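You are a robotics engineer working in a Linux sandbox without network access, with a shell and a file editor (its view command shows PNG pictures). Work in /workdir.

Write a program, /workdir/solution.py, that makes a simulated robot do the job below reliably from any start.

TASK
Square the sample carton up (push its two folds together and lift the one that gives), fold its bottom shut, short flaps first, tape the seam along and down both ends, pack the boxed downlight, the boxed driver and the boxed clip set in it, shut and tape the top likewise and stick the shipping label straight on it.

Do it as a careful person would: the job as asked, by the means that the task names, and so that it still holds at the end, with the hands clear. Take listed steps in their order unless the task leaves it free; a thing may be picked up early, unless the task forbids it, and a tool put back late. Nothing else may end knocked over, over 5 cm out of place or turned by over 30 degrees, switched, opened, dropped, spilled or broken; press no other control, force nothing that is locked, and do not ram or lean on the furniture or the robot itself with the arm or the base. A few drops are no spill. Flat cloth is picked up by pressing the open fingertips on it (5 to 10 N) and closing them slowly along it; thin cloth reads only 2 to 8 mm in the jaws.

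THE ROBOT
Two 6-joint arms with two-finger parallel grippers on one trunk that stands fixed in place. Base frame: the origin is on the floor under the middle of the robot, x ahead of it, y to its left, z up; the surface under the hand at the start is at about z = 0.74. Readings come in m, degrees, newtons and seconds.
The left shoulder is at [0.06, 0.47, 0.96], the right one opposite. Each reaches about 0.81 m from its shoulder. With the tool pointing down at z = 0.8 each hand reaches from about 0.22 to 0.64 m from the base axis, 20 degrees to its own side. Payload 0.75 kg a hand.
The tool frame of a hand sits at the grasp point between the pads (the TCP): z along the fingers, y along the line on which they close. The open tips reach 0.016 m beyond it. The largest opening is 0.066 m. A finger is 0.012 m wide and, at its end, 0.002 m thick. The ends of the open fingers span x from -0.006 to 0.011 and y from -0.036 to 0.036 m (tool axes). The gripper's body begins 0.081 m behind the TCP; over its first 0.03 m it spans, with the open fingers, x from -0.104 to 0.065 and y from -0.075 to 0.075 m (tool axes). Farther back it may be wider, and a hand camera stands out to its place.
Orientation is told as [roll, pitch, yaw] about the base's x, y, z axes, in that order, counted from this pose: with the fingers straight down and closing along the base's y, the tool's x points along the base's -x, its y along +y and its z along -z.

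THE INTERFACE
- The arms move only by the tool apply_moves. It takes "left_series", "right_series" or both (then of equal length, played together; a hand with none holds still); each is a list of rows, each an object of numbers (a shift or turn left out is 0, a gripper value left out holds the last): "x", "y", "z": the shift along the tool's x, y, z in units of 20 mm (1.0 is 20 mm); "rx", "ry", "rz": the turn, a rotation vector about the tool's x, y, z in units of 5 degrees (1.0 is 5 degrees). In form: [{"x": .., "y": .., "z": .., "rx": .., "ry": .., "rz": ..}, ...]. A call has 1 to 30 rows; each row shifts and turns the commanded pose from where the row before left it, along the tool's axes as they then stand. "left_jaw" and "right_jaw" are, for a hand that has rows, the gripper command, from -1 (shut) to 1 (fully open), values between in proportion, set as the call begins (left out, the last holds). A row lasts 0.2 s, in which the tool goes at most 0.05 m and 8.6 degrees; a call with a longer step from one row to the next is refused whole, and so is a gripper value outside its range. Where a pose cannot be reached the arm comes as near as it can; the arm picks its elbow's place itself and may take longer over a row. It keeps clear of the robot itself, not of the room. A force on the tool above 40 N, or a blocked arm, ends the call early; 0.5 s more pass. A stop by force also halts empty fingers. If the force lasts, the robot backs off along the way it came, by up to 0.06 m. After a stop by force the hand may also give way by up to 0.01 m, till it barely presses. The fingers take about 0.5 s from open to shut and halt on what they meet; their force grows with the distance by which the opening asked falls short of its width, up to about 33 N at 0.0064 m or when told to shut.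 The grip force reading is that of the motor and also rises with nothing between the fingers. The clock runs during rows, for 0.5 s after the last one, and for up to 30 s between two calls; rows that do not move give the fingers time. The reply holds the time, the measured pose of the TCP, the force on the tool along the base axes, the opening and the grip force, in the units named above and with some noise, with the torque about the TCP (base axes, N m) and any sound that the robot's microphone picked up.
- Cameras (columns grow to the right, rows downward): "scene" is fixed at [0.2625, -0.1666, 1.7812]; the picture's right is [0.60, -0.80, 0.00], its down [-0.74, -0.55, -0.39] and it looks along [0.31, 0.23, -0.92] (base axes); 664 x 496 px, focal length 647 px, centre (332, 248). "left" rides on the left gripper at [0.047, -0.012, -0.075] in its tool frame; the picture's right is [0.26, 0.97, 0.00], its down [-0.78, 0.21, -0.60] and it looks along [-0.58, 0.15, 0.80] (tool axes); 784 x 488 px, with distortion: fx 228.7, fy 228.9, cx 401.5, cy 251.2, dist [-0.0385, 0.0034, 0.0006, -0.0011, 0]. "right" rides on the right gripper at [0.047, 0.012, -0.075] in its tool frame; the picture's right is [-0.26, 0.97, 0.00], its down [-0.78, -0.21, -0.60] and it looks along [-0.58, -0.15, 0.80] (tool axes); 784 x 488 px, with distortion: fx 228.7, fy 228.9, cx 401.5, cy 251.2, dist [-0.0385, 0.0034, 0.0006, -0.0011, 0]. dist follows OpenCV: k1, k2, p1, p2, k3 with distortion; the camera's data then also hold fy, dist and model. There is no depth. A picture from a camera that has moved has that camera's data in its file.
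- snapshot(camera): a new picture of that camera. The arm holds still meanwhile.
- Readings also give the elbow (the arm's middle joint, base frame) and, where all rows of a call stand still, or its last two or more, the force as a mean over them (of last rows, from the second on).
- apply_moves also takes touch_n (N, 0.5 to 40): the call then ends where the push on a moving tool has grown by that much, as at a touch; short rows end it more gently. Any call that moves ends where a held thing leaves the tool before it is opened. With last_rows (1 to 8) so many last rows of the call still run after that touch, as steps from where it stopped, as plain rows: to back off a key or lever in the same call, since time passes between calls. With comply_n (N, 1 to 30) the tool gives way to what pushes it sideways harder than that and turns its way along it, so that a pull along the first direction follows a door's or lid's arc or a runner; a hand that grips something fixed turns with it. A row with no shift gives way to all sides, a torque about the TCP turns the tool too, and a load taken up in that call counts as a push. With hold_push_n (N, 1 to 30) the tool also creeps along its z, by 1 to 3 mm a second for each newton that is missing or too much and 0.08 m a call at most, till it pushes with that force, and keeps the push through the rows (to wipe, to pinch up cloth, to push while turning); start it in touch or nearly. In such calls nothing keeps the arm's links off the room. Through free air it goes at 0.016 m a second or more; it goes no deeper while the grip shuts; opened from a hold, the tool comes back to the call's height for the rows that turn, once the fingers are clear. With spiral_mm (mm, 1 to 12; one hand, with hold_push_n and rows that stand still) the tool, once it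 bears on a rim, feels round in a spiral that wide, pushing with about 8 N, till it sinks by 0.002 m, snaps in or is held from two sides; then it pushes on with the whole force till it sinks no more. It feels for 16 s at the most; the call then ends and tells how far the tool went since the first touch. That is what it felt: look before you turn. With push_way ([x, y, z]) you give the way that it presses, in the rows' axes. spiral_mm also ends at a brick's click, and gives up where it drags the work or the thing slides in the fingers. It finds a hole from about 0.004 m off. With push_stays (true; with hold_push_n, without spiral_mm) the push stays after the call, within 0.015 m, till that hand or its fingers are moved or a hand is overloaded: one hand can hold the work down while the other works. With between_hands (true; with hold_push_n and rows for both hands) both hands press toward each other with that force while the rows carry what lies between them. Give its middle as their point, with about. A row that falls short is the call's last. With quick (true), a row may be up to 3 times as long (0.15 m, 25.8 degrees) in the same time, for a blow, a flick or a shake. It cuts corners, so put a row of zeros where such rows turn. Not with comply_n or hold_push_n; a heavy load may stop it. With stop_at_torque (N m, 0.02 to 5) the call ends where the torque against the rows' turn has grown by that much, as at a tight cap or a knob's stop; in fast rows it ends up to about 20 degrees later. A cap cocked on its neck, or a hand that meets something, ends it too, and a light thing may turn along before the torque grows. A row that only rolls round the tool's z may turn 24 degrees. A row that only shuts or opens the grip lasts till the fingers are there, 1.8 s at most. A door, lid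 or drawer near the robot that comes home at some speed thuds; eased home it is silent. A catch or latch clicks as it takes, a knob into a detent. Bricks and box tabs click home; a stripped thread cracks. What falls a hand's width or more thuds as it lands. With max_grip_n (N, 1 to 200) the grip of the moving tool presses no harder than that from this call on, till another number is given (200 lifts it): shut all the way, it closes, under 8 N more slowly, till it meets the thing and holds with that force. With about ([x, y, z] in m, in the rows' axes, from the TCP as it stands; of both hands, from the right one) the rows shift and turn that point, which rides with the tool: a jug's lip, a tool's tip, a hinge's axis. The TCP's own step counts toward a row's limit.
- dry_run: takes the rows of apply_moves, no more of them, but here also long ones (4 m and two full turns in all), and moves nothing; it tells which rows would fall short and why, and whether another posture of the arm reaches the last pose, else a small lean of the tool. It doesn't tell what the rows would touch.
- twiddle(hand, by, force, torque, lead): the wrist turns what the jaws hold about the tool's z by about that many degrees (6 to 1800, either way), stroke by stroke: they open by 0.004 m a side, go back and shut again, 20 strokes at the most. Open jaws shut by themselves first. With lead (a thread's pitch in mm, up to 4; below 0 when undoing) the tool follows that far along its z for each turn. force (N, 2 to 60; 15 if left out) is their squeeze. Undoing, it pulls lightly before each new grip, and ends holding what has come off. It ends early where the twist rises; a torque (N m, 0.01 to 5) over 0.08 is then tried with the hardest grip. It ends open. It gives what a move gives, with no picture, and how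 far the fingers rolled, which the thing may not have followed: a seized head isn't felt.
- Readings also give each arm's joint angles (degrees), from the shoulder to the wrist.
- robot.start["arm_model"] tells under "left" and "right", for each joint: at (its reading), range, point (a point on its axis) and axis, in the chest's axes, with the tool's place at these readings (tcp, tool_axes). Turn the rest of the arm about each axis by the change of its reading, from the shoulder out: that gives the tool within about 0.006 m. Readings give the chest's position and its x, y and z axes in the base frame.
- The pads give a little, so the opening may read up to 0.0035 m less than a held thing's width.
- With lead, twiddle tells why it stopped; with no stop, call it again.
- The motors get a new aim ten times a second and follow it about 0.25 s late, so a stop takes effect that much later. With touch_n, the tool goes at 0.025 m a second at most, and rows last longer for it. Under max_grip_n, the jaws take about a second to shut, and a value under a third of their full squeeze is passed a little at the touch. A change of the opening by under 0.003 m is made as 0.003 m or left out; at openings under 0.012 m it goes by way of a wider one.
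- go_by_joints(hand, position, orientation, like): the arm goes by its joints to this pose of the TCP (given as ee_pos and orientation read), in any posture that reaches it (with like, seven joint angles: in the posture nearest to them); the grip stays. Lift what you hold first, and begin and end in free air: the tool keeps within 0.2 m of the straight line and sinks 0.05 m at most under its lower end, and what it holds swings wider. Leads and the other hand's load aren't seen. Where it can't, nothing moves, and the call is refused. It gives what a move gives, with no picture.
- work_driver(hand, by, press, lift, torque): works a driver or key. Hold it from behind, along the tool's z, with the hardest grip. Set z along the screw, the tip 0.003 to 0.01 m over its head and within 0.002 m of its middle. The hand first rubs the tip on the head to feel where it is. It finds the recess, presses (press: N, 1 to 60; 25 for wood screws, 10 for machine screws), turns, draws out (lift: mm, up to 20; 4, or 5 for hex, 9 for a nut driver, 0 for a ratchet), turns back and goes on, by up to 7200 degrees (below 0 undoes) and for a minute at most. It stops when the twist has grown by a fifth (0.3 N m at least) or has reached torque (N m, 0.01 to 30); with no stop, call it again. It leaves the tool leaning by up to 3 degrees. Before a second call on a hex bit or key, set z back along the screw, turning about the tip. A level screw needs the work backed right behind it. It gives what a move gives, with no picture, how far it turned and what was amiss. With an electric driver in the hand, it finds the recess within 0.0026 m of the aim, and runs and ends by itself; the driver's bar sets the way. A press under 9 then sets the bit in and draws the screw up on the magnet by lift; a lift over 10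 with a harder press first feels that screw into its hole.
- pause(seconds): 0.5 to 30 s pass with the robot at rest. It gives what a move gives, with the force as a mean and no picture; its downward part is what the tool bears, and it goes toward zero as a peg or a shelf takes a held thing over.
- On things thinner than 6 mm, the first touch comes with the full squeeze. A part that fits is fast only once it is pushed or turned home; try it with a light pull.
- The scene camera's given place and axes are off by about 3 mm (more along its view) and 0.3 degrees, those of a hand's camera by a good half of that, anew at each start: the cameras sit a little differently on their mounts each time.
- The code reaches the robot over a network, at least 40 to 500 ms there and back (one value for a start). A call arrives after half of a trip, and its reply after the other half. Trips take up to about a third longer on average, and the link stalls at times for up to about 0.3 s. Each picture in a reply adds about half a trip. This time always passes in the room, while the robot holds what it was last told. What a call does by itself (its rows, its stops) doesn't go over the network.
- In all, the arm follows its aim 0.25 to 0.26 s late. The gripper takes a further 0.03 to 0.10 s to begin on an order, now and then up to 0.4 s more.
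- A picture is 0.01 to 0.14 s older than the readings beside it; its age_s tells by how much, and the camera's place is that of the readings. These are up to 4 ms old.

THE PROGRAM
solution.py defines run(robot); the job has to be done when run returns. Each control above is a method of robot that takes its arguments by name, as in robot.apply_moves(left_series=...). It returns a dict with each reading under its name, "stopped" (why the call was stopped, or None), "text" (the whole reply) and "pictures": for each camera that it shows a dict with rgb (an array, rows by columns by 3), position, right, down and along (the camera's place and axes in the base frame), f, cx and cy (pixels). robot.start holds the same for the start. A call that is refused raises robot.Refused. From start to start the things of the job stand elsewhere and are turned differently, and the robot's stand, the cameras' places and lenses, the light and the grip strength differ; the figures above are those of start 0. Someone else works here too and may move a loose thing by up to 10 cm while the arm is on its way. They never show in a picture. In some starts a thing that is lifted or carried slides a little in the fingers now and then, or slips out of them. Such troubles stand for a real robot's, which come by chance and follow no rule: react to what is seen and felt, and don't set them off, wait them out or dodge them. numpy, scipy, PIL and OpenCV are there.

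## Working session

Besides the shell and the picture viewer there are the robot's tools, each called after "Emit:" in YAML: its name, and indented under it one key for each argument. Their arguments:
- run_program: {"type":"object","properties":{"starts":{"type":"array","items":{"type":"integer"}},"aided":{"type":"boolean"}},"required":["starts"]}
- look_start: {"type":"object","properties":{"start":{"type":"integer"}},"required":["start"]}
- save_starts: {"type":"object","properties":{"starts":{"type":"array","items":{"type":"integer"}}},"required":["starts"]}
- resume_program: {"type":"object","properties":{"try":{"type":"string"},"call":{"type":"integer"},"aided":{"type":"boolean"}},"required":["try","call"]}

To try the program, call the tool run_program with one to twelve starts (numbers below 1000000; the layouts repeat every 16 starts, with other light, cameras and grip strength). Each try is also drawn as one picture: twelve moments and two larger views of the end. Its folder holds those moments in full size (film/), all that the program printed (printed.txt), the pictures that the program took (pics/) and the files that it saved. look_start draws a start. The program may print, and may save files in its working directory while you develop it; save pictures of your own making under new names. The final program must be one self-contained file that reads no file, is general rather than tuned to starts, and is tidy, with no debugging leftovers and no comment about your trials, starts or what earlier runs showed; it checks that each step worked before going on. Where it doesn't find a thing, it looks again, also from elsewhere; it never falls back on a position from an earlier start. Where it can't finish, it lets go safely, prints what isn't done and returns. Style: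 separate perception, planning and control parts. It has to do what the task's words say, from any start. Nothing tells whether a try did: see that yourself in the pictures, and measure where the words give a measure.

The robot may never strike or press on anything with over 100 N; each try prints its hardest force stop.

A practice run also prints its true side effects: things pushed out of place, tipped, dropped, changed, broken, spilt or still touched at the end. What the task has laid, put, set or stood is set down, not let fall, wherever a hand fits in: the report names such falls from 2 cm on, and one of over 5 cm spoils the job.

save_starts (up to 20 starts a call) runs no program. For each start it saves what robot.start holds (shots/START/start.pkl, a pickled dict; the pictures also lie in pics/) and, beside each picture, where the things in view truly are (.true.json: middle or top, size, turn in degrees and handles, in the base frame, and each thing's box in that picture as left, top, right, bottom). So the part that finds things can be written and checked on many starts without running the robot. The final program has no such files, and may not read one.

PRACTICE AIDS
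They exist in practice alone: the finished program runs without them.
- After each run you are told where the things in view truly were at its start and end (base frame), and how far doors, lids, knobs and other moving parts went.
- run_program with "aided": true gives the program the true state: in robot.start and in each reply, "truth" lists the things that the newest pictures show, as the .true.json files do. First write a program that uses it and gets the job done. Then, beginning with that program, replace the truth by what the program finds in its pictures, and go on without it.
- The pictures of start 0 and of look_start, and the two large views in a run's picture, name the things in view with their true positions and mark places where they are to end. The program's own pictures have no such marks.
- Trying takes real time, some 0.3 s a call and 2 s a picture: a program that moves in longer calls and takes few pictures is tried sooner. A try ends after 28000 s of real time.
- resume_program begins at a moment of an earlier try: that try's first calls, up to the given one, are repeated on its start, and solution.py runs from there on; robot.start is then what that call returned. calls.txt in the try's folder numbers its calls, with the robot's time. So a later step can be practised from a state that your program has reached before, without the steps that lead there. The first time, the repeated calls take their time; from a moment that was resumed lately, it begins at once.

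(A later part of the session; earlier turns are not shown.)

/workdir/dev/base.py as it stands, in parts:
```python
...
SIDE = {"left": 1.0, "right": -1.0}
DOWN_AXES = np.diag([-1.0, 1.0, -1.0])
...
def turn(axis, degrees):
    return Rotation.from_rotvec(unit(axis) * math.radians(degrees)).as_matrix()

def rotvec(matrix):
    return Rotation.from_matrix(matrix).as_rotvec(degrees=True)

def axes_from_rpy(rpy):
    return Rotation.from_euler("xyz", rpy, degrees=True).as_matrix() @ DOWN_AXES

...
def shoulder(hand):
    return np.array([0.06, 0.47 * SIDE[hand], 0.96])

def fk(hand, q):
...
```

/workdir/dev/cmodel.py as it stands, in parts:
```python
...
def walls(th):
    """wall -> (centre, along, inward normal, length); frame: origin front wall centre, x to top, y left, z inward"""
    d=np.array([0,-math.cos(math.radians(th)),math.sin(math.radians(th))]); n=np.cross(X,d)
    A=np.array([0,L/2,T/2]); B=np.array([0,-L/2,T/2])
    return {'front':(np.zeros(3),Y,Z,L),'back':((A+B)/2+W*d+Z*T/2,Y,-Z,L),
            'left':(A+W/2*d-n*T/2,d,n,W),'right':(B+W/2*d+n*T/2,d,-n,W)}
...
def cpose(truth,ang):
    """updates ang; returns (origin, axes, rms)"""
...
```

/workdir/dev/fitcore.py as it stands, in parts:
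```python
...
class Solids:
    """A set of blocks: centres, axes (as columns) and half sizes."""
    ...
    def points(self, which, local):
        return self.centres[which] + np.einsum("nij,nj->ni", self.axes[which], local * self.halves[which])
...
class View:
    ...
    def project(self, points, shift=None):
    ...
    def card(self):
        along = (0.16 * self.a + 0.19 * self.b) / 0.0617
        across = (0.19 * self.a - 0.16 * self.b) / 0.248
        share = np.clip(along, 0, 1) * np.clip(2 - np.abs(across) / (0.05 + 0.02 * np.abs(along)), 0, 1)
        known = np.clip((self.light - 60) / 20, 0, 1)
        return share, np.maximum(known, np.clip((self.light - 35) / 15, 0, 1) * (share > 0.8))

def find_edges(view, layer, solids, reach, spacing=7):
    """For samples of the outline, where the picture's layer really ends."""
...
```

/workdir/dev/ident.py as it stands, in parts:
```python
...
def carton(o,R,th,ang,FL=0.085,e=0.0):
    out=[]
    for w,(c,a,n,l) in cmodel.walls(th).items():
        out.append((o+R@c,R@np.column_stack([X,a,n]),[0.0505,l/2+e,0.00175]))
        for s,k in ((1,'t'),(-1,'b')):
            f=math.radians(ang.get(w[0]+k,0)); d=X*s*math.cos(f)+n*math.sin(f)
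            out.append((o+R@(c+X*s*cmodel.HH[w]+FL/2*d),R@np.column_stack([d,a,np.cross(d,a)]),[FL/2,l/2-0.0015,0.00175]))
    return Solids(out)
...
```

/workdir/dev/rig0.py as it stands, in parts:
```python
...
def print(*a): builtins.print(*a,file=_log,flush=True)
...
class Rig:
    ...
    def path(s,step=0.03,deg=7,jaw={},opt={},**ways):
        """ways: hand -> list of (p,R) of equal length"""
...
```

View /workdir/pics/m.png

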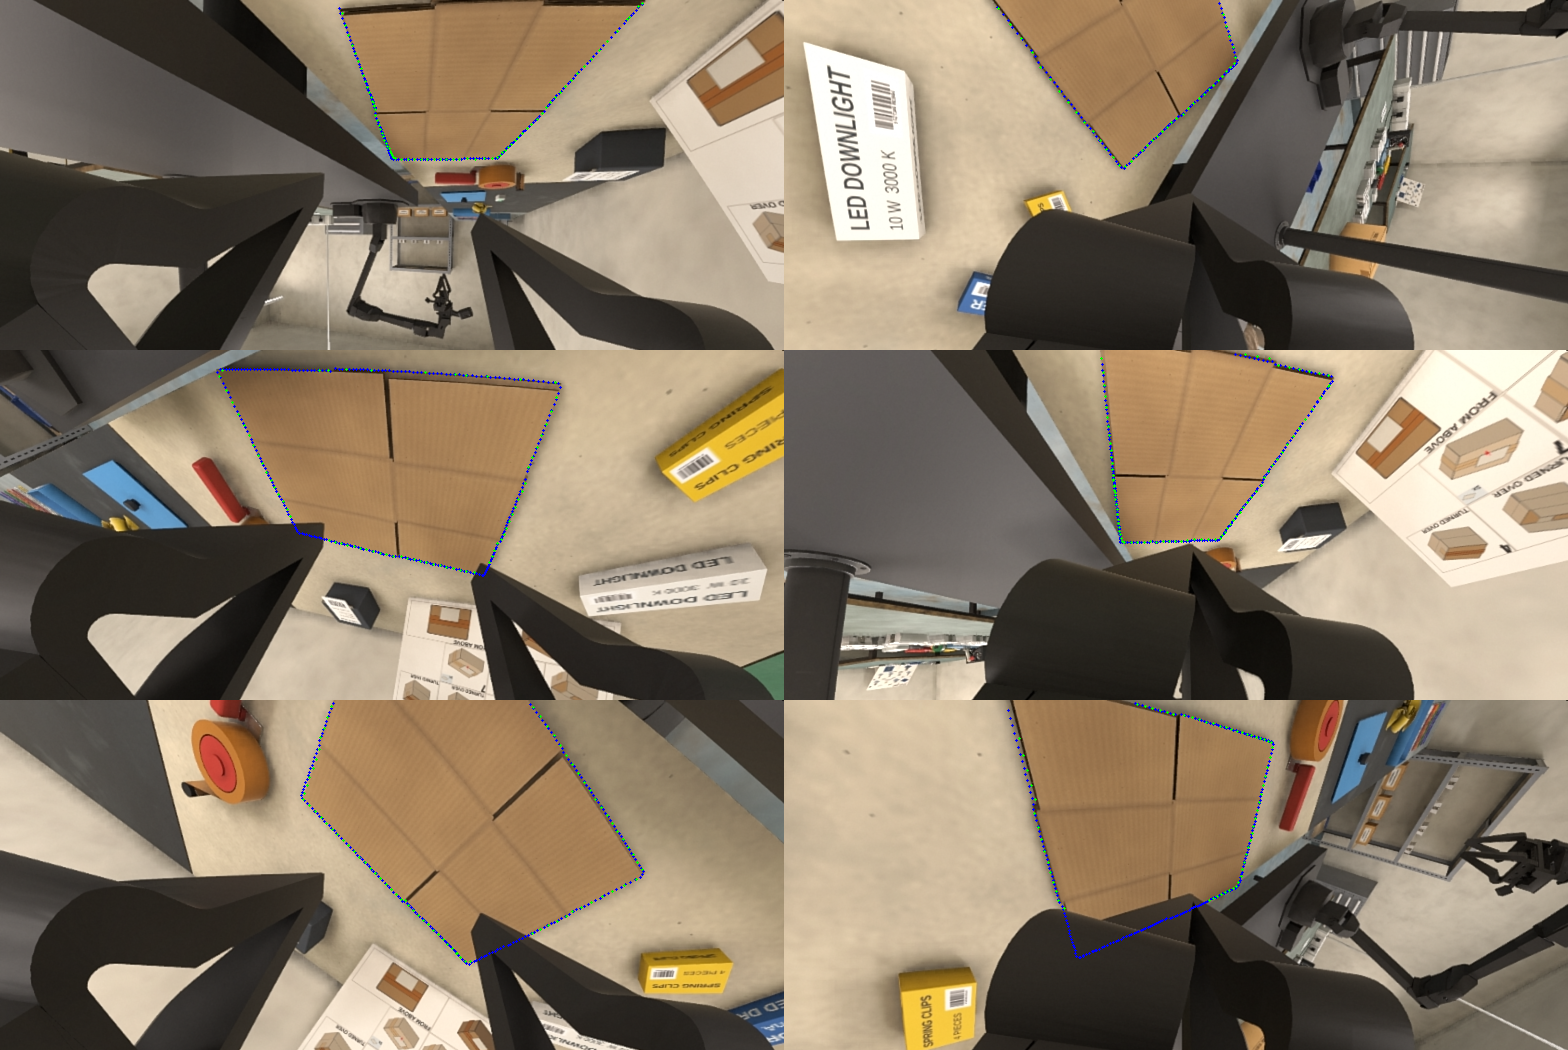

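```bash
cd /workdir; cat > dev/ident2.py <<'E'
import sys; sys.path.insert(0,'/workdir/dev')
from base import *
import pickle
from scipy.optimize import least_squares
np.set_printoptions(suppress=True,linewidth=200,precision=1)
def jac(h,q,pt):
    s=SIDE[h]; a0=turn(Z,-s*q[0]); b=a0@turn(Y,q[1]+q[2]); c=b@turn(Z,-s*q[3]); p,R,el,wr=fk(h,q)
    ax=[-s*Z,a0@Y,a0@Y,-s*b@Z,c@Y,-s*R[:,2]]; og=[shoulder(h),shoulder(h),el,wr,wr,wr]
    return np.array([np.r_[np.cross(a,pt-o),a] for a,o in zip(ax,og)]).T
def grav(h,q):
    p,R,el,wr=fk(h,q); tau=np.zeros(6)
    for pt,m,n in (((el+shoulder(h))/2,0.8,2),((el+wr)/2,0.75,3),(p-R[:,2]*0.12-R[:,0]*0.005,0.8,6)):
        tau[:n]+=(jac(h,q,pt)[2]*(-9.81*m))[:n]
    return tau
def load(k,h):
    D=[d for d in pickle.load(open(f'/workdir/runs/054_start{k}/ident.pkl','rb')) if d['name'][0]==h[0]]
    for d in D:
        d['q']=np.delete(d['r'][h+'_joint angles'],2); d['e']=np.r_[d['p']-d['p0'],np.radians(rotvec(d['A']@d['A0'].T))]
        d['J']=jac(h,d['q'],d['p0']); d['tau']=grav(h,d['q']); d['R']=axes_from_rpy(d['r'][h+'_orientation']); d['tcp']=np.array(d['r'][h+'_ee_pos'])
        d['W']=np.linalg.cholesky(np.linalg.inv(d['cov']+np.diag([.0005]*3+[.001]*3)**2)).T
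    return D
def lin(D,feat,prior=None):
    A=np.vstack([d['W']@feat(d) for d in D]); b=np.concatenate([d['W']@d['e'] for d in D]); n=A.shape[1]
    s=least_squares(lambda x:np.r_[A@x-b,x/0.2],np.zeros(n),loss='soft_l1')
    res=np.array([d['e']-feat(d)@s.x for d in D]); ok=np.array([np.sqrt(np.diag(d['cov']))[:3].max()<0.004 for d in D])
    tcp=np.array([r[:3]+np.cross(r[3:],d['tcp']-d['p0']) for r,d in zip(res,D)])
    return s.x,np.sqrt((tcp[ok]**2).sum(1).mean())*1000,np.degrees(np.sqrt((res[ok,3:]**2).sum(1).mean())),res
def mount(d): return np.block([[d['R'],np.zeros((3,3))],[np.zeros((3,3)),d['R']]])
if __name__=='__main__':
  for k in (3,11,12):
    for h in SIDE:
        D=load(k,h)
        print(k,h,'raw %.1f mm %.1f deg'%lin(D,lambda d:np.zeros((6,1)))[1:3],end=' | ')
        x,a,b,_=lin(D,lambda d:d['J']); print('joints',np.degrees(x),'%.1f %.2f'%(a,b),end=' | ')
        x,a,b,_=lin(D,lambda d:np.hstack([d['J'],(d['J']*d['tau'])[:,1:5]])); print('+sag',np.degrees(x),'%.1f %.2f'%(a,b))
        x,a,b,_=lin(D,lambda d:np.hstack([d['J'],(d['J']*d['tau'])[:,1:5],mount(d)[:,:5]*0.01])); print('      +mount',np.degrees(x[:10]),x[10:13]*10,'%.1f %.2f'%(a,b))
E
python3 dev/ident2.py
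```

```text
3 left raw 8.5 mm 4.0 deg | joints [ 0.3  0.2  0.3 -1.9  0.1 -2.6] 4.7 0.69 | +sag [ 0.3  0.4  0.1 -2.   0.1 -2.6 -0.   0.1 -0.6 -0.4] 4.5 0.73
      +mount [ 0.2 -0.   0.6 -1.9  0.1 -2.7 -0.  -0.  -0.4 -0.2] [-0.9 -0.9  2.2] 4.2 0.69
3 right raw 8.5 mm 5.4 deg | joints [-0.9 -0.7  1.   2.3 -1.9 -5.1] 6.7 0.96 | +sag [-1.  -1.   1.8  2.6 -1.9 -5.2  0.1 -0.2  0.7 -0. ] 6.5 1.01
      +mount [-1.  -1.1  2.   2.6 -1.9 -5.2  0.1 -0.3  0.6 -0. ] [-0.7  0.4  0.2] 6.5 1.01
11 left raw 9.3 mm 4.7 deg | joints [-0.   0.6 -0.6  0.2 -0.1  4.4] 8.3 0.96 | +sag [-0.1  0.5 -0.5  0.2 -0.1  4.2  0.   0.  -0.3 -1.4] 8.1 0.98
      +mount [-0.1  0.5 -0.1  0.3 -0.1  4.2 -0.   0.  -0.1 -0.9] [-4.2  1.7  1.5] 6.2 0.97
11 right raw 14.3 mm 2.8 deg | joints [ 0.1 -0.3  1.1 -0.3 -2.1 -1.5] 9.6 1.28 | +sag [ 0.1 -0.2  2.3 -0.2 -2.1 -1.5 -0.  -0.4  0.2  0.4] 9.5 1.27
      +mount [-0.2 -1.3  2.4 -0.1 -2.2 -1.7  0.  -0.3  0.6 -0.2] [0.  0.1 4.1] 8.6 1.01
12 left raw 12.5 mm 5.9 deg | joints [-1.3 -0.9  0.5  3.9  0.1  1.6] 6.1 0.87 | +sag [-1.3 -1.2  1.1  4.   0.1  1.5  0.  -0.1  0.5 -0.2] 5.9 0.90
      +mount [-1.2 -0.5  0.2  3.9  0.1  1.5  0.   0.  -0.3 -0.6] [ 1.3 -0.2 -3.2] 5.7 0.85
12 right raw 14.3 mm 8.8 deg | joints [ 2.   0.7 -0.5 -4.4 -0.6 -5.1] 7.3 1.13 | +sag [ 2.   0.7 -0.5 -4.3 -0.6 -5.1 -0.   0.   0.3 -0.1] 7.3 1.13
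      +mount [ 1.8  0.   0.3 -4.2 -0.6 -5.3  0.  -0.1  0.5 -0.3] [-2.   1.3  3.2] 6.0 0.96
```

```bash
cd /workdir; cat > /tmp/a.py <<'E'
import sys; sys.path.insert(0,'/workdir/dev')
from ident2 import *
import cv2
from PIL import Image
rows=[]
for k,h in ((3,'left'),(3,'right'),(11,'left'),(11,'right'),(12,'left'),(12,'right')):
    D=load(k,h); tiles=[]
    prev=None
    for d in D:
        Ji=np.linalg.inv(d['J']); d['dq']=np.degrees(Ji@d['e']); d['sd']=np.degrees(np.sqrt(np.diag(Ji@d['cov']@Ji.T))); d['dir']=np.sign(d['q']-prev) if prev is not None else np.zeros(6); prev=d['q']
    for j in range(6):
        t=np.full((170,255,3),255,'u1'); ok=[d for d in D if d['sd'][j]<0.6]; xs=np.array([d['q'][j] for d in ok]); ys=np.array([d['dq'][j] for d in ok]); m=np.median(ys)
        for g in range(-2,3): cv2.line(t,(0,85-g*35),(254,85-g*35),(210,210,210))
        for d,x,y in zip(ok,xs,ys): cv2.circle(t,(int(10+235*(x-xs.min())/np.ptp(xs)),int(85-35*(y-m))),3,(255,0,0) if d['dir'][j]>0 else (0,0,255),-1 if d['tau'][j]>=0 else 1)
        cv2.putText(t,'%d%s q%d %.1f [%d,%d]'%(k,h[0],j,m,xs.min(),xs.max()),(2,12),0,0.4,(0,0,0)); t[:,-1]=0; t[-1]=0; tiles.append(t)
    rows.append(np.hstack(tiles))
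Image.fromarray(np.vstack(rows)).save('pics/m.png')
E
python3 /tmp/a.py
```

```text
(no output)
```

View /workdir/pics/m.png

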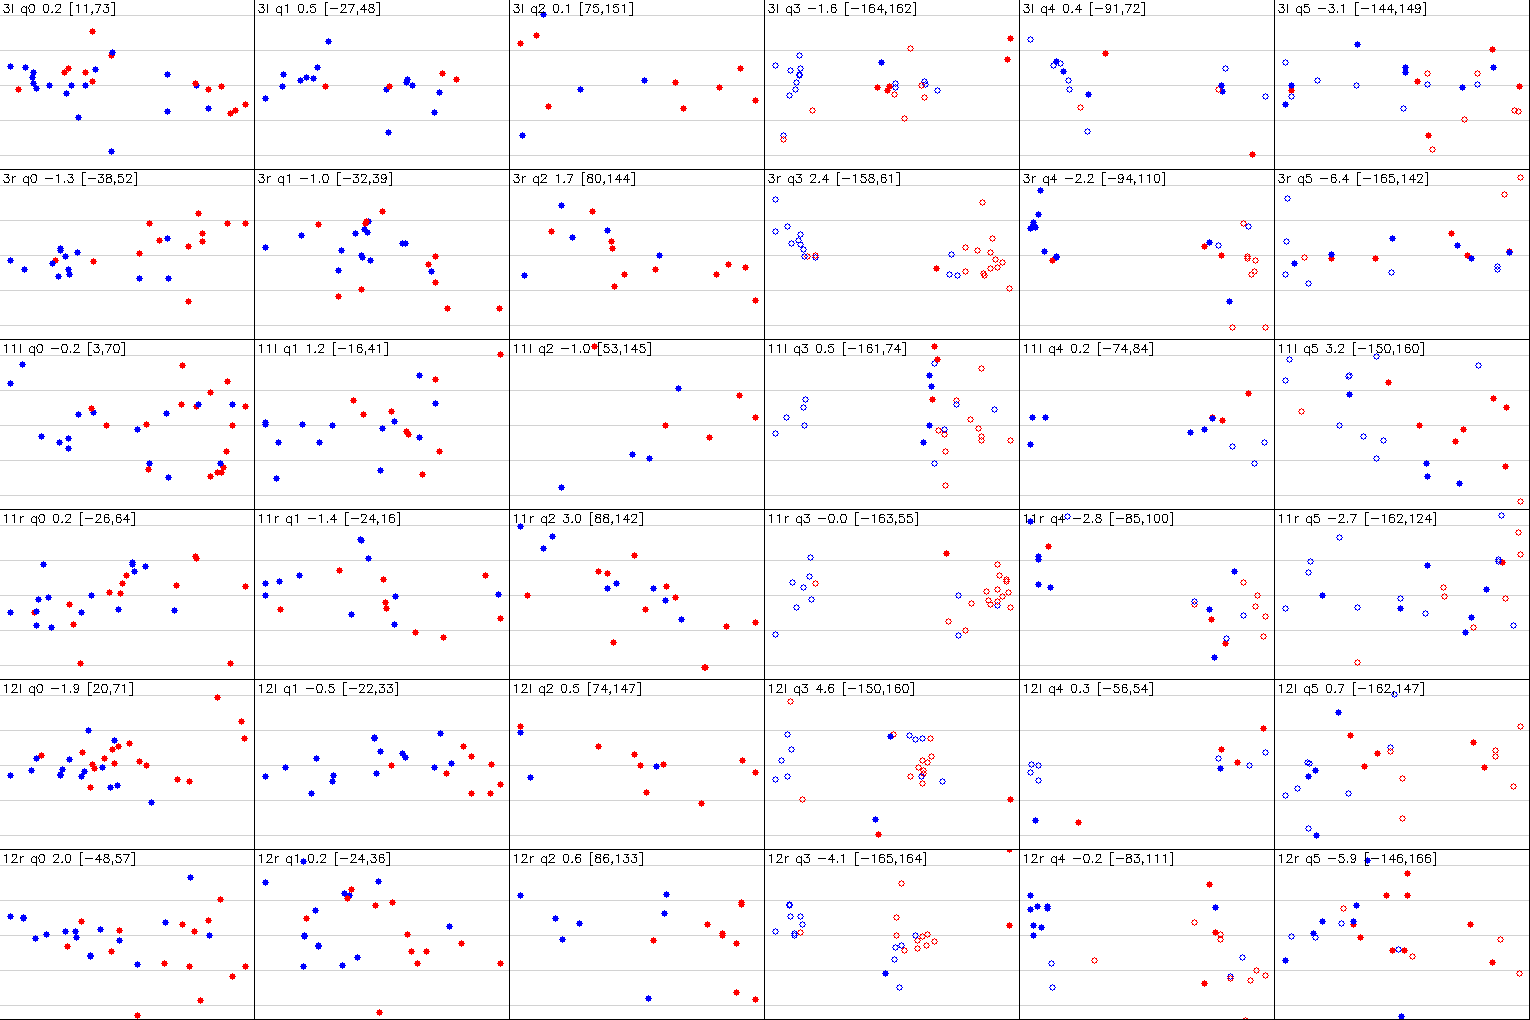

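```bash
cd /workdir; cat > /tmp/a.py <<'E'
import sys; sys.path.insert(0,'/workdir/dev')
from ident2 import *
def T(d): return np.block([[np.eye(3)],[np.zeros((3,3))]])*0.05
def skew(v): return np.array([[0,-v[2],v[1]],[v[2],0,-v[0]],[-v[1],v[0],0]])
def frames(h,q):
    s=SIDE[h]; a0=turn(Z,-s*q[0]); a=a0@turn(Y,q[1]); b=a@turn(Y,q[2]); c=b@turn(Z,-s*q[3]); e=c@turn(Y,q[4]); p,R,el,wr=fk(h,q)
    return [(shoulder(h),np.eye(3)),(shoulder(h),a0),(el,a),(wr,b),(wr,c),(wr,e),(wr,R)]
def tr(d,h): return np.hstack([np.vstack([A*0.05,np.zeros((3,3))]) for o,A in frames(h,d['q'])])
def ro(d,h): return np.hstack([np.vstack([-skew(d['p0']-o)@A,A])*0.1 for o,A in frames(h,d['q'])])
def tcpJ(d):
    J=d['J'].copy(); J[:3]=skew(d['tcp']-d['p0'])@J[3:]; return J
M={'J':lambda d,h:d['J'],'J+T':lambda d,h:np.hstack([d['J'],T(d)]),'J+tr':lambda d,h:np.hstack([d['J'],tr(d,h)]),'J+ro':lambda d,h:np.hstack([d['J'],ro(d,h)]),'geo':lambda d,h:np.hstack([d['J'],tr(d,h),ro(d,h)]),
'gain':lambda d,h:np.hstack([d['J'],d['J']*np.radians(d['q'])*.2]),'harm':lambda d,h:np.hstack([d['J'],d['J']*np.sin(np.radians(d['q']))*.2,d['J']*np.cos(np.radians(d['q']))*.2]),
'dir':lambda d,h:np.hstack([d['J'],d['J']*d['dir']]),'sgn':lambda d,h:np.hstack([d['J'],d['J']*np.sign(d['tau'])]),'split':lambda d,h:np.hstack([d['J'],tcpJ(d)]),'split+T':lambda d,h:np.hstack([d['J'],tcpJ(d),T(d),mount(d)*.05])}
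out={m:[] for m in M}
for k in (3,11,12):
    for h in SIDE:
        D=load(k,h); prev=D[0]['q']
        for d in D: d['dir']=np.sign(d['q']-prev); prev=d['q']
        N={d['name'][1:]:d for d in D}
        print(k,h,[ (lambda e:(np.round(1000*np.linalg.norm(e[:3]),1).item(),np.round(np.degrees(np.linalg.norm(e[3:])),1).item()))(N[a]['e']-N[b]['e']) for a,b in (('03','30'),('07','31'),('11','32'),('15','33'))])
        for m,f in M.items(): out[m].append(lin(D,lambda d:f(d,h))[1:3])
for m,v in out.items(): print(m,' '.join('%.1f/%.2f'%t for t in v))
E
python3 /tmp/a.py
```

```text
3 left [(1.6, 0.3), (1.0, 0.2), (7.8, 1.3), (1.6, 0.2)]
3 right [(19.0, 2.7), (0.8, 0.1), (0.4, 0.0), (1.3, 0.2)]
11 left [(0.6, 0.1), (5.2, 0.6), (17.8, 2.5), (0.6, 0.1)]
11 right [(19.4, 2.4), (0.3, 0.1), (5.9, 0.5), (3.3, 0.5)]
12 left [(6.9, 0.8), (0.4, 0.1), (6.5, 0.8), (2.2, 0.3)]
12 right [(3.6, 0.6), (0.3, 0.1), (1.9, 0.2), (0.3, 0.1)]
J 4.7/0.69 6.7/0.96 8.3/0.96 9.6/1.28 6.1/0.87 7.3/1.13
J+T 4.4/0.69 5.2/0.87 8.7/0.94 8.1/1.04 5.7/0.82 6.8/1.05
J+tr 4.0/0.69 4.8/0.84 6.0/0.93 8.3/1.05 5.7/0.81 6.1/1.03
J+ro 4.7/0.75 5.8/0.77 7.0/1.06 8.7/1.00 5.3/0.75 6.9/1.02
geo 3.8/0.63 4.2/0.70 5.9/0.91 7.8/0.98 5.3/0.75 5.7/0.94
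gain 4.2/0.69 6.6/0.96 8.2/0.94 9.1/1.15 5.5/0.81 7.0/1.08
harm 4.2/0.69 6.4/0.98 8.3/0.92 8.9/1.13 5.5/0.81 6.9/1.09
dir 4.6/0.70 6.5/0.98 8.3/0.96 9.7/1.27 6.1/0.87 7.3/1.13
sgn 4.5/0.73 6.7/0.95 8.1/0.97 9.6/1.30 6.0/0.87 7.3/1.13
split 4.6/0.71 5.9/0.86 8.0/0.92 8.3/1.10 5.6/0.80 6.7/1.04
split+T 4.0/0.67 5.1/0.89 6.0/0.92 7.8/0.96 5.6/0.80 5.7/0.92
```

```bash
cd /workdir; cat > dev/ident3.py <<'E'
import sys; sys.path.insert(0,'/workdir/dev')
from ident import *
from ident2 import jac,grav
np.set_printoptions(suppress=True,linewidth=200,precision=2)
def data(k):
    run='/workdir/runs/054_start%s'%k; st=pickle.load(open(run+'/start.pkl','rb')); ang={}; o,R,_=cmodel.cpose(st['truth'],ang); S=carton(o,R,2,{}); out=[]
    for d in pickle.load(open(run+'/ident.pkl','rb')):
        pic,r,tr=pickle.load(open(run+'/'+d['name']+'.pkl','rb')); v=View(pic); a,b=v.a,v.b; m=(v.light>80)&(np.abs(a-.16)<.08)&(np.abs(b-.19)<.08)
        v=View(pic,(0.05+np.median(a[m])-0.16,0.14+np.median(b[m])-0.19)); v.position,v.axes=d['p'],d['A']
        E=find_edges(v,v.card(),S,6); v.position,v.axes=d['p0'],d['A0']; v.rgb=v.a=v.b=v.light=None
        h='left' if d['name'][0]=='l' else 'right'; q=np.delete(r[h+'_joint angles'],2)
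        out.append(dict(h=h,v=v,E=E,q=q,J=jac(h,q,d['p0']),tau=grav(h,q),R=axes_from_rpy(r[h+'_orientation']),name=d['name'],tcp=np.array(r[h+'_ee_pos'])))
    return o,R,out
def exact(d,dq):
    p,R=fk(d['h'],d['q'])[:2]; p2,R2=fk(d['h'],d['q']+np.degrees(dq))[:2]; M=R2@R.T
    return np.r_[p2+M@(d['v'].position-p)-d['v'].position,Rotation.from_matrix(M).as_rotvec()]
def solve(o,R,D,model,n,sd):
    def res(x):
        S=carton(o+x[:3]*1e-3,turn(Z,x[3]+1e-9)@R,2,{},0.085+x[4]*1e-3,x[5]*1e-3); r=[]
        for d in D:
            E=d['E']; r.append((((d['v'].project(S.points(E[0],E[1]),model(d,x[7:]))-E[3])*E[2]).sum(1)+x[6])/0.4)
        return np.concatenate(r+[x/np.r_[3,3,1,.5,3,3,1,sd]])
    s=least_squares(res,np.zeros(7+n),loss='soft_l1',max_nfev=25); r=s.fun[:-7-n]*0.4
    return s.x,np.median(np.abs(r)),np.percentile(np.abs(r),90),r
def mnt(d,x): return np.r_[d['R']@x[:3]*1e-3,d['R']@np.radians(x[3:6])]
if __name__=='__main__':
  for k in (3,11,12):
    o,R,A=data(k); pickle.dump((o,R,A),open('/tmp/d%d.pkl'%k,'wb'))
    for h in SIDE:
        D=[d for d in A if d['h']==h]
        x,a,b,_=solve(o,R,D,lambda d,x:exact(d,np.radians(x[:6]))+mnt(d,x[6:]),12,[4]*6+[2]*3+[.2]*3); print(k,h,'%.2f %.2f'%(a,b),x[:7],x[7:13],x[13:16])
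E
time python3 dev/ident3.py
```

```text
3 left 0.21 0.55 [-2.37  2.23 -2.72  0.15  1.89  1.88 -0.61] [ 0.32  0.    0.76 -1.93  0.16 -2.11] [ 0.42 -0.44 -0.49]
3 right 0.21 0.51 [ 2.75  2.66 -1.71  0.4   2.33  1.95 -0.86] [-0.43 -0.04  0.13  2.2  -1.86 -6.24] [0.41 1.99 0.3 ]
11 left 0.18 0.52 [-0.12 -0.3  -0.61 -0.03  2.21  2.03 -0.78] [ 0.09  0.02 -0.1   0.01 -0.08  4.48] [-3.24  0.8   2.44]
11 right 0.19 0.52 [ 3.18  2.   -1.8   0.33  2.21  2.08 -0.64] [ 0.28  0.    0.38 -0.58 -2.17 -0.74] [ 0.93 -0.66  2.63]
12 left 0.16 0.50 [-0.13 -4.41 -3.18 -0.17  2.27  2.01 -0.9 ] [-0.9   0.07 -0.36  3.65  0.09  1.73] [ 2.14 -1.37 -0.96]
12 right 0.18 0.50 [ 0.11  0.45  0.25  0.53  1.92  2.09 -0.49] [ 1.99 -0.01 -0.24 -4.45 -0.54 -2.63] [-1.19 -1.46  2.11]
real	0m29.295s
user	0m30.091s
sys	0m0.516s
```

```bash
cd /workdir; cat > /tmp/a.py <<'E'
import sys; sys.path.insert(0,'/workdir/dev')
from ident3 import *
def carton2(o,R,g):
    out=[]; g=g*1e-3
    for w,(c,a,n,l) in cmodel.walls(2).items():
        k=0 if l>0.2 else 1
        out.append((o+R@c,R@np.column_stack([X,a,n]),[0.0505,l/2+g[k],0.00175+g[6]]))
        for s in (1,-1):
            FL=0.085+g[2+k]; d=X*s
            out.append((o+R@(c+X*s*cmodel.HH[w]+FL/2*d),R@np.column_stack([d,a,np.cross(d,a)]),[FL/2,l/2+g[4+k],0.00175+g[6]]))
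    return Solids(out)
for k in (3,11,12):
    o,R,A=pickle.load(open('/tmp/d%d.pkl'%k,'rb'))
    for h in SIDE:
        D=[d for d in A if d['h']==h]
        def res(x):
            S=carton2(o+x[:3]*1e-3,turn(Z,x[3]+1e-9)@R,x[5:12]); r=[]
            for d in D:
                E=d['E']; r.append((((d['v'].project(S.points(E[0],E[1]),exact(d,np.radians(x[12:18]))+mnt(d,x[18:]))-E[3])*E[2]).sum(1)+x[4])/0.3)
            return np.concatenate(r+[x/np.r_[5,5,5,.5,1,[3]*6,.3,[4]*6,[2]*3,[.2]*3]])
        s=least_squares(res,np.zeros(24),loss='soft_l1',max_nfev=20); x=s.x; r=s.fun[:-24]*.3
        print(k,h[0],'%.2f %.2f'%(np.median(abs(r)),np.percentile(abs(r),90)),x[:4].round(1),'bias %.2f'%x[4],x[5:12].round(1),x[12:18].round(1),x[18:21].round(1),x[21:].round(1))
E
time python3 /tmp/a.py
```

```text
3 l 0.20 0.53 [-3.3  2.1 -2.7  0. ] bias -0.27 [ 0.7  0.5  1.1  1.  -2.7 -3.  -0.3] [ 0.4  0.   0.7 -1.9  0.2 -2.4] [ 0.1 -0.6  0.6] [0.  0.1 0.1]
3 r 0.20 0.51 [ 3.   2.5 -1.5  0.4] bias -0.90 [ 2.2  2.1  2.5  2.6 -1.4 -1.1 -0.3] [-0.5 -0.1  0.1  2.2 -1.9 -6.3] [0.4 2.1 0.2] [-0.   0.1  1.3]
11 l 0.16 0.45 [-1.7 -0.9 -0.7 -0.2] bias -0.30 [ 0.8  0.5  1.2  1.1 -2.9 -3.  -0.5] [ 0.3  0.1 -0.1  0.  -0.1  4.4] [-3.4  0.8  3.6] [-0.1 -0.1 -0.1]
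11 r 0.18 0.51 [ 5.   0.4 -1.8  0.1] bias -0.52 [ 1.6  1.6  1.9  1.9 -2.3 -1.9 -0.1] [ 0.   0.   0.4 -0.6 -2.2 -0.6] [ 0.9 -0.8  2.9] [ 0.2  0.1 -0.9]
12 l 0.14 0.40 [ 2.6 -1.6 -3.6  0. ] bias -0.38 [ 0.7  0.7  1.2  1.5 -3.  -2.9 -1.5] [-1.2  0.3 -0.5  3.6  0.1  2.9] [ 2.3 -0.  -0.3] [ 0.  -0.   1.1]
12 r 0.17 0.49 [ 1.7 -1.5  0.3  0.3] bias -0.46 [ 1.4  1.8  1.7  1.5 -2.2 -1.7  0.3] [ 1.7  0.  -0.3 -4.4 -0.5 -3. ] [-1.2 -1.1  2.2] [ 0.2  0.1 -2.6]
real	0m25.758s
user	0m31.306s
sys	0m0.180s
```

```bash
cd /workdir; cat > /tmp/a.py <<'E'
import sys; sys.path.insert(0,'/workdir/dev')
from base import *
import pickle,glob,os
np.set_printoptions(suppress=True,linewidth=200,precision=1)
RG=DOWN_AXES@turn(Z,180); PG=np.array([-0.050,-0.017,-0.008])
dq=np.array([0,0,0.4,-0.6,-2.2,-0.6]); t0=-np.array([5,0.4,-1.8])*1e-3
for run in ('048','049','052','053'):
  for f in sorted(glob.glob('/workdir/runs/%s_start11/*.pkl'%run),key=os.path.getmtime):
    pic,r,tr=pickle.load(open(f,'rb')); t=[t for t in tr if t['name']=='red tape gun']
    if not t or r['right_opening']>0.04 or r['right_opening']<0.01: continue
    t=t[0]; q=np.delete(r['right_joint angles'],2); p,R=fk('right',q+dq)[:2]; G=R@RG.T; p=p+t0
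    c=(np.array(t['centre'])-p)@G+PG; hd=(np.array(t['handles'][0])-p)@G+PG-[-0.094,-0.017,0]
    print(run,os.path.basename(f)[:-4].ljust(7),'c',c*1e3,'h',hd*1e3,'q',q.round(),np.array(r['right_wrist_force']),r['right_opening'])
E
python3 /tmp/a.py | cut -c1-140 | awk 'NR%2==0 || /^053/'
```

```text
048 near    c [18.7  1.  -3. ] h [19.9  0.2 -1. ] q [ 21.  44.  67. -77. -50.  83.] [ 9.2  3.6 -6.6] 0.022
048 x136    c [18.6  1.8 -3.7] h [19.7 -1.4 -0.7] q [ 22.  40.  74. -74. -49.  78.] [11.8  1.7 -6.2] 0.022
048 x124    c [18.6  3.9 -5.1] h [20.6 -2.5 -0.9] q [ 22.  38.  77. -72. -49.  76.] [11.2  1.6 -5.5] 0.0221
048 z5      c [18.7  5.1 -7.8] h [21.9 -4.6  0.7] q [ 22.  36.  74. -77. -47.  84.] [ 2.1 -0.8 -7.9] 0.0227
048 top     c [16.3 15.6 -9.6] h [25.2 -8.6  1.8] q [ 32.  20.  92. -67. -39.  58.] [11.8  2.7 -5.2] 0.0254
049 grip    c [16.6  3.6  2.1] h [16.8  3.6 -0.5] q [   3.   21.  130. -166.  -28.    7.] [-0.9  0.   1.8] 0.0218
049 rolled  c [15.2  3.  -3. ] h [15.9  1.3 -1.3] q [ -25.   24.  121. -106.  -76.  -15.] [ 0.9  0.5 -1.5] 0.0218
049 lift    c [15.7  2.7 -2.5] h [16.2  1.  -0.9] q [ -20.   13.  127. -104.  -74.   -9.] [ 3.7 -2.2 -7.5] 0.0218
049 above   c [17.5  0.4 -3.4] h [18.5 -0.7 -1.2] q [ 33.  18.  82. -81. -37.  70.] [ 7.5  3.8 -3.9] 0.022
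049 z35     c [16.8  0.2 -1.9] h [17.2 -1.4 -1. ] q [ 33.  18.  87. -73. -38.  60.] [5.4 2.5 4.3] 0.0218
049 z18     c [16.3  0.  -0.7] h [16.5 -1.7 -2.2] q [ 33.  17.  88. -69. -40.  56.] [2.5 1.5 8.9] 0.0218
049 x60     c [15.7  0.9 -0.7] h [17.3 -2.3 -2.4] q [ 37.  14.  94. -63. -37.  50.] [4.9 2.  7.8] 0.0218
049 away    c [16.1  0.5 -2.3] h [16.8 -2.4 -0.8] q [ 24.  31.  59. -94. -46.  86.] [-8.5 -4.1 -6.5] 0.0218
052 n1      c [16.9  0.2 -3. ] h [18.7 -1.5 -1.5] q [ 22.  39.  66. -81. -48.  86.] [ 0.1  0.  -6.9] 0.022
052 w0      c [19.3  1.4 -4.4] h [20.5 -1.8 -1.2] q [ 24.  34.  72. -79. -46.  82.] [11.2  2.5 -4.3] 0.022
052 w2      c [17.8  1.8 -6.6] h [19.4 -3.5 -0.2] q [ 24.  32.  68. -86. -44.  91.] [ 4.2  0.  -6. ] 0.022
052 t0      c [19.8 -0.2 -8.6] h [21.5 -3.1  0.9] q [ 28.  21.  79. -82. -41.  80.] [ 7.7  3.5 -1.3] 0.0218
052 t2      c [20.5  0.7 -8.3] h [21.  -2.4  1.6] q [ 40.   8. 100. -66. -33.  52.] [ 5.6  3.8 -0.9] 0.0218
052 t3      c [19.9 -0.9 -9.1] h [21.1 -3.   1.7] q [ 50.   2. 107. -52. -25.  34.] [ 5.5  5.5 -3. ] 0.0218
052 t5      c [19.7 -1.  -8.8] h [21.5 -3.2  1.2] q [ 73.  -2. 112.  12. -18. -38.] [ 0.   0.4 -4.1] 0.0218
052 e1      c [19.7 -3.1 -7.4] h [20.6 -4.4  2.2] q [ 80.   2. 113.  26. -25. -58.] [-1.2  0.6 -1.2] 0.022
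052 e3      c [17.5 -3.8  3.3] h [18.2 -4.5 -2.1] q [ 83.   9. 116.  20. -37. -57.] [-3.9 -1.7  6. ] 0.022
052 o2      c [21.3 -4.8 -7.1] h [21.8 -5.   2.7] q [ 84.   4.  97.  66. -16. -95.] [-1.1  1.2 -5.7] 0.022
052 far     c [20.7 -2.9 -8.1] h [21.6 -2.9  1.6] q [  24.   33.   49. -101.  -47.   99.] [-7.3 -3.1 -6.1] 0.0218
053 a       c [18.9  0.  -3. ] h [19.8  0.1 -1.3] q [ 21.  44.  67. -77. -50.  83.] [ 9.6  3.7 -6.3] 0.022
053 n1      c [18.2  0.1 -2.4] h [18.6 -1.  -1.5] q [ 22.  38.  64. -84. -48.  84.] [ 0.5  0.2 -7. ] 0.022
053 n2      c [17.1 -0.2 -3.4] h [18.6 -1.9 -1.8] q [ 22.  38.  64. -84. -47.  86.] [ 3.3  0.1 -7. ] 0.0218
053 w0      c [17.4 -0.6 -3.9] h [18.7 -1.5 -1.5] q [ 25.  32.  73. -80. -44.  79.] [10.7  3.1 -4. ] 0.0218
053 w5      c [18.6  5.6 -5.2] h [21.1 -4.5 -0.3] q [ 25.  31.  72. -82. -44.  86.] [ 3.4 -0.6 -8.6] 0.0227
053 w10     c [16.5  9.2 -5.9] h [21.9 -6.4 -0.3] q [ 25.  31.  73. -80. -44.  88.] [ 7.   1.  -3.9] 0.0236
053 w15     c [15.2 15.6 -6.6] h [24.1 -7.8  0.2] q [ 25.  31.  72. -82. -44.  96.] [ 2.6 -1.5 -7.3] 0.0254
053 w20     c [15.8 19.1 -6.4] h [25.9 -8.6  0.6] q [ 25.  31.  73. -80. -44.  98.] [ 8.9  2.  -3.8] 0.0263
053 w25     c [13.2 25.  -7.2] h [27.7 -9.8  1. ] q [ 24.  31.  72. -82. -44. 105.] [ 6.5 -1.4 -7.8] 0.0286
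053 w30     c [12.3 26.  -7.8] h [ 28.  -10.4   0.4] q [ 24.  31.  72. -81. -44. 107.] [10.  -0.3 -3.6] 0.0293
053 b15     c [19.2 20.  -8.5] h [29.  -7.8  1.1] q [ 25.  31.  73. -80. -44.  94.] [ 4.1  0.7 -4.3] 0.0263
053 b0      c [ 28.9   2.4 -10. ] h [31.3 -4.1  1.3] q [ 26.  31.  73. -80. -45.  80.] [ 1.4  0.3 -3.9] 0.0221
053 off     c [ 30.    0.3 -10.4] h [32.  -3.2  1.9] q [ 23.  36.  62. -85. -47.  87.] [-9.  -3.  -5.5] 0.0218
053 offR    c [ 30.    0.3 -10.4] h [32.  -3.2  1.9] q [ 23.  36.  62. -85. -47.  87.] [-9.  -3.  -5.5] 0.0218
053 v1      c [ 28.3  -0.5 -26.6] h [33.9  1.7  4.7] q [ 10.  26.  92. -95. -66.   6.] [ 7.3  0.9 -6.2] 0.0221
```

```bash
cd /workdir
cat dev/search_tape.py dev/st3.py; python3 - <<'E'
import glob,re
for f in sorted(glob.glob('/workdir/runs/054*/log.txt')): print(f)
import pickle
for k in range(16):
    s=pickle.load(open(f'/workdir/shots/{k}/start.pkl','rb')); print(k,s['chest position'],end='; ')
E
```

```text
import sys; sys.path.insert(0,'/workdir/dev')
from base import *
ROLLER=np.array([0.1425,-0.0515,0]); pg=np.array([-0.047,-0.017,-0.008])
def poses(c,ang,ztop,psi,ph=(120,95,60,25)):
    F=turn(Z,ang-180); Rg=turn(Y,-psi)@DOWN_AXES; out=[]
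    pts=[(0.15,-0.045,ph[0]),(0.135,0.0,ph[0]),(0.12,0.011,ph[1]),(0.06,0.011,(2*ph[1]+ph[2])/3),(0,0.011,(ph[1]+2*ph[2])/3),(-0.12,0.011,ph[2]),(-0.135,0,ph[3]),(-0.135,-0.05,ph[3]),(-0.17,-0.05,ph[3]+15)]
    for x,z,phi in pts:
        G=F@turn(Y,phi)@np.column_stack([X,Z,-Y]); P=np.array([c[0],c[1],0.74+ztop])+F@[x,0,z]
        out.append((P+G@(pg-ROLLER),G@Rg))
    return out
def score(ps):
    best=None
    for b in (0,1):
        q=None; m=1e9; sing=1e9; reach=0; qs=[]
        for p,R in ps:
            s=ik('right',p,R)
            if not s: return None
            q2=s[b] if q is None else min(s,key=lambda v:np.abs(wrap(v-q)).sum())
            if q is not None: q2=q+wrap(q2-q)
            q=q2; qs.append(q); m=min(m,margin(q)); sing=min(sing,abs(q[4])); reach=max(reach,np.linalg.norm(p-R[:,2]*HAND-shoulder('right')))
        if best is None or m>best[0]: best=(m,sing,reach,b,qs)
    return best
if __name__=='__main__':
  for psi in (0,30,45):
    for ang in (200,180,160,140,120):
        row=''
        for c in ((0.36,0),(0.42,0),(0.48,0),(0.36,-0.08),(0.42,-0.08),(0.48,-0.08)):
            r=[score(poses(c,ang,z,psi)) for z in (0.191,0.108)]
            row+=' |  ----------- ' if None in r else ' | m%3.0f s%2.0f r%.2f'%(min(x[0] for x in r),min(x[1] for x in r),max(x[2] for x in r))
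        print(psi,ang,row)
import sys; sys.path.insert(0,'/workdir/dev')
from search_tape import *
for ph in ((120,95,60,25),(95,80,60,45),(90,60,35,35),(90,90,75,60)):
  for psi in (0,25):
    ps=[(p,R@turn(Z,180)) for p,R in poses((0.391,-0.016),159.5,0.191,psi,ph)]
    r=score(ps); print(ph,psi,None if r is None else ('m%.0f s%.0f r%.2f b%d'%r[:4]))
    if r and psi==0: print(np.array(r[4]).round())
/workdir/runs/054_start11/log.txt
/workdir/runs/054_start12/log.txt
/workdir/runs/054_start3/log.txt
0 [-0.0001, 0.0, 0.9599]; 1 [-0.0001, -0.0, 0.9601]; 2 [-0.0001, 0.0001, 0.96]; 3 [0.0, 0.0001, 0.96]; 4 [0.0, 0.0002, 0.9599]; 5 [0.0001, 0.0003, 0.9599]; 6 [-0.0, -0.0001, 0.96]; 7 [0.0002, -0.0, 0.9601]; 8 [-0.0001, 0.0001, 0.96]; 9 [0.0, -0.0001, 0.96]; 10 [0.0001, 0.0002, 0.9601]; 11 [0.0002, -0.0001, 0.9601]; 12 [0.0, -0.0, 0.9598]; 13 [-0.0, -0.0, 0.96]; 14 [0.0, -0.0001, 0.96]; 15 [0.0001, 0.0001, 0.96]; 
```

View /workdir/pics/layouts.png

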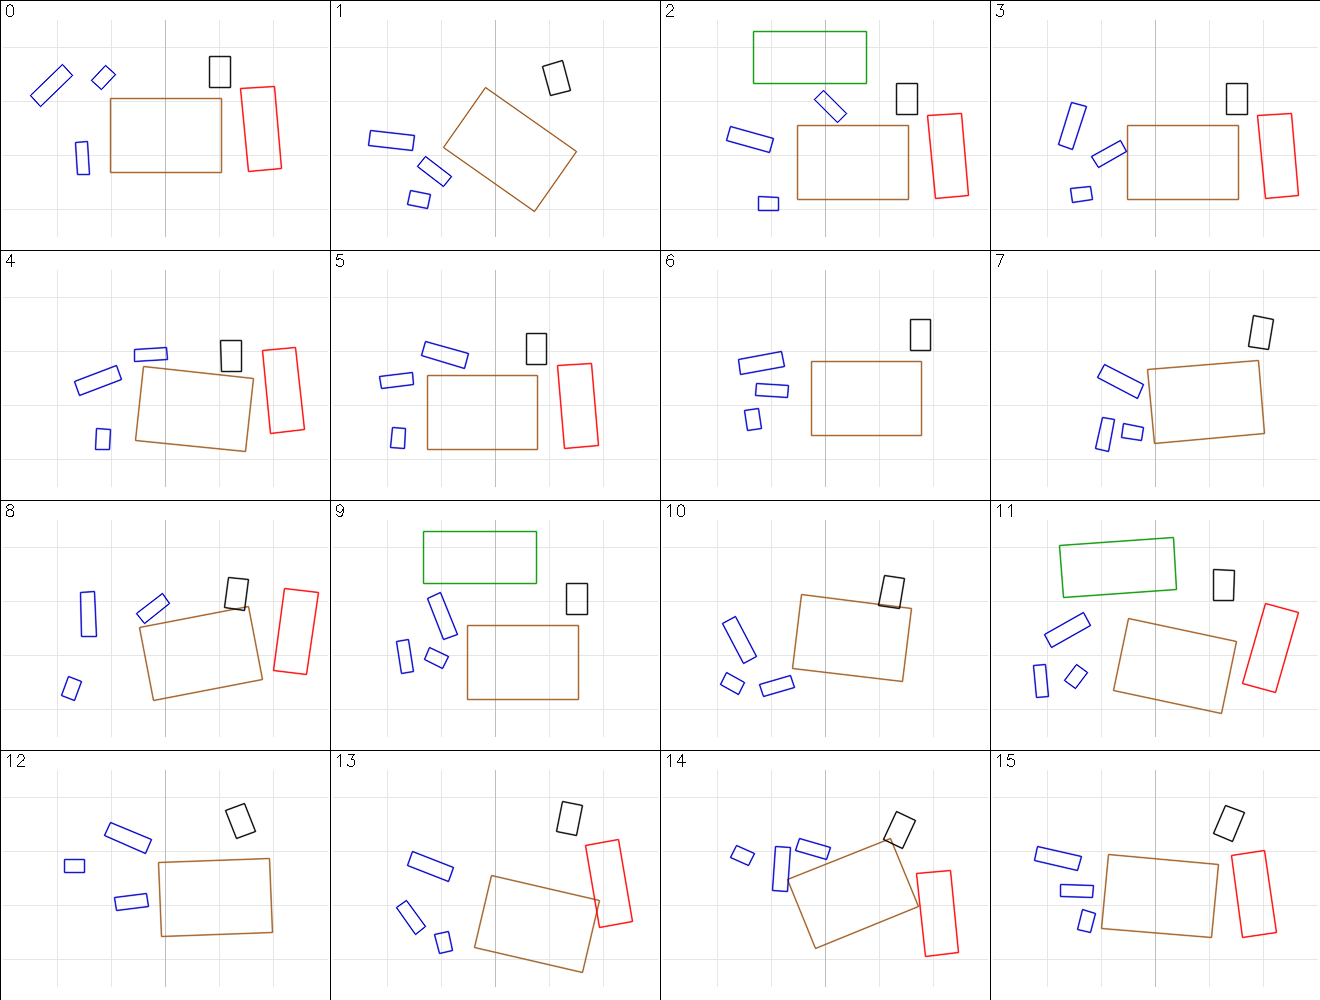

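```bash
cd /workdir; python3 - <<'E'
import pickle,json
for k in range(16):
    T={}
    for c in ('scene','left','right'):
        for t in json.load(open(f'shots/{k}/pics/000_{c}.true.json'))['things']: T[t['name']]=t
    f=lambda n:'(%3d,%4d,%4d)'%(1000*T[n]['centre'][0],1000*T[n]['centre'][1],T[n]['yaw']) if n in T else '      -        '
    print('%2d'%k,*[f(n) for n in ('sample carton','boxed downlight','boxed driver','boxed clip set','red tape gun','shipping label','leaflet')])
pic,r,tr=pickle.load(open('runs/053_start11/w10.pkl','rb')); print(r['text'])
print(json.load(open('shots/3/pics/000_scene.true.json'))['things'][-1])
E
```

```text
 0       -         (659, 420, 134) (390, 306,-177) (688, 228, -43) (499,-357,   5) (710,-204, -90)       -        
 1 (471,  14,-125) (456, 383, -96) (340, 224,  52) (237, 282,-101)       -         (686,-228, -74)       -        
 2 (375, -19, -90) (459, 278,-105) (582, -21,  45) (221, 209, -92) (399,-457,   5) (610,-304, -90) (764,  56, -90)
 3 (375, -19, -90) (511, 307, -18) (406, 170, 120) (256, 273, -83) (399,-457,   5) (610,-304, -90)       -        
 4       -         (493, 248, -69) (589,  53,  93) (275, 230, 177) (456,-438,   6) (584,-246, -89)       -        
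 5 (375, 131, -90) (588, 186,-106) (493, 364,  97) (281, 358,  -4) (399,-307,   5) (610,-154, -90)       -        
 6 (425, -69, -90) (558, 236, 100) (455, 196, -94) (348, 267,-172)       -         (660,-354, -90)       -        
 7 (407,-105, -85) (489, 127,  63) (293, 184, -12) (301,  83, -99)       -         (670,-392, -99)       -        
 8 (391, -49, -79) (553, 284,   2) (575,  43, -52) (278, 346, -19) (489,-484,  -8) (628,-265, -97)       -        
 9 (375, -19, -90) (545, 195,-158) (396, 333,-171) (391, 218,  64)       -         (610,-304, -90) (764,  56, -90)
10 (474, -17, -97) (457, 318,-152) (287, 178, -74) (296, 343,  62)       -         (635,-247,-100)       -        
11 (378,   9,-102) (495, 324, -60) (305, 422,   6) (321, 292, -37) (428,-428, -16) (660,-255, -91) (727, 136, -86)
12 (427,-102, -88) (651, 137,  67) (413, 124,  97) (547, 334,  90)       -         (713,-280, -70)       -        
13 (350, -73,-103) (545, 239,  69) (356, 312,  36) (263, 189,-166) (482,-422,  10) (723,-276,-102)       -        
14 (413, -25, -68) (536, 162,  -4) (610,  44,-107) (585, 306,-115) (371,-417,   6) (680,-275,-115)       -        
15 (441,  66, -95) (574, 360,  77) (454, 290, -92) (341, 255, 166) (443,-366,   8) (705,-274,-112)       -        
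time_s: 299.0
left_ee_pos: [0.3525, 0.002, 0.9478]
left_orientation: [0.2, -36.4, -35.0]
left_wrist_force: [-0.9, 3.3, 13.2]
left_ft_torque: [0.24, -0.14, -0.03]
left_opening: 0.0661
left_grip_force: 0.1
left_joint angles: [64.0, 21.6, 0.0, 89.5, -27.2, 39.5, 45.7]
left_elbow: [0.1331, 0.321, 1.217]
right_ee_pos: [0.5835, -0.0743, 1.1066]
right_orientation: [78.2, -75.2, -10.2]
right_wrist_force: [7.0, 1.0, -3.9]
right_ft_torque: [-0.26, -0.64, -0.07]
right_opening: 0.0236
right_grip_force: 21.1
right_joint angles: [25.0, 30.9, 0.0, 72.6, -80.3, -44.1, 88.2]
right_elbow: [0.2461, -0.3831, 1.1871]
right joints allow a turn about the tool's z of: [80.0, -260.0]
chest position: [0.0002, -0.0001, 0.9601]
chest axes: [[1.0, 0.0, 0.0], [0.0, 1.0, 0.0], [0.0, 0.0, 1.0]]
heard: rip
stops so far: 3, the hardest at 47 N
{'name': 'label feeder', 'centre': [0.636, -0.304, 0.777], 'size': [0.12, 0.118, 0.075], 'yaw': -90.0, 'tilt': 0, 'foot_top_z': [0.74, 0.815], 'box': [472, 155, 557, 237]}
```

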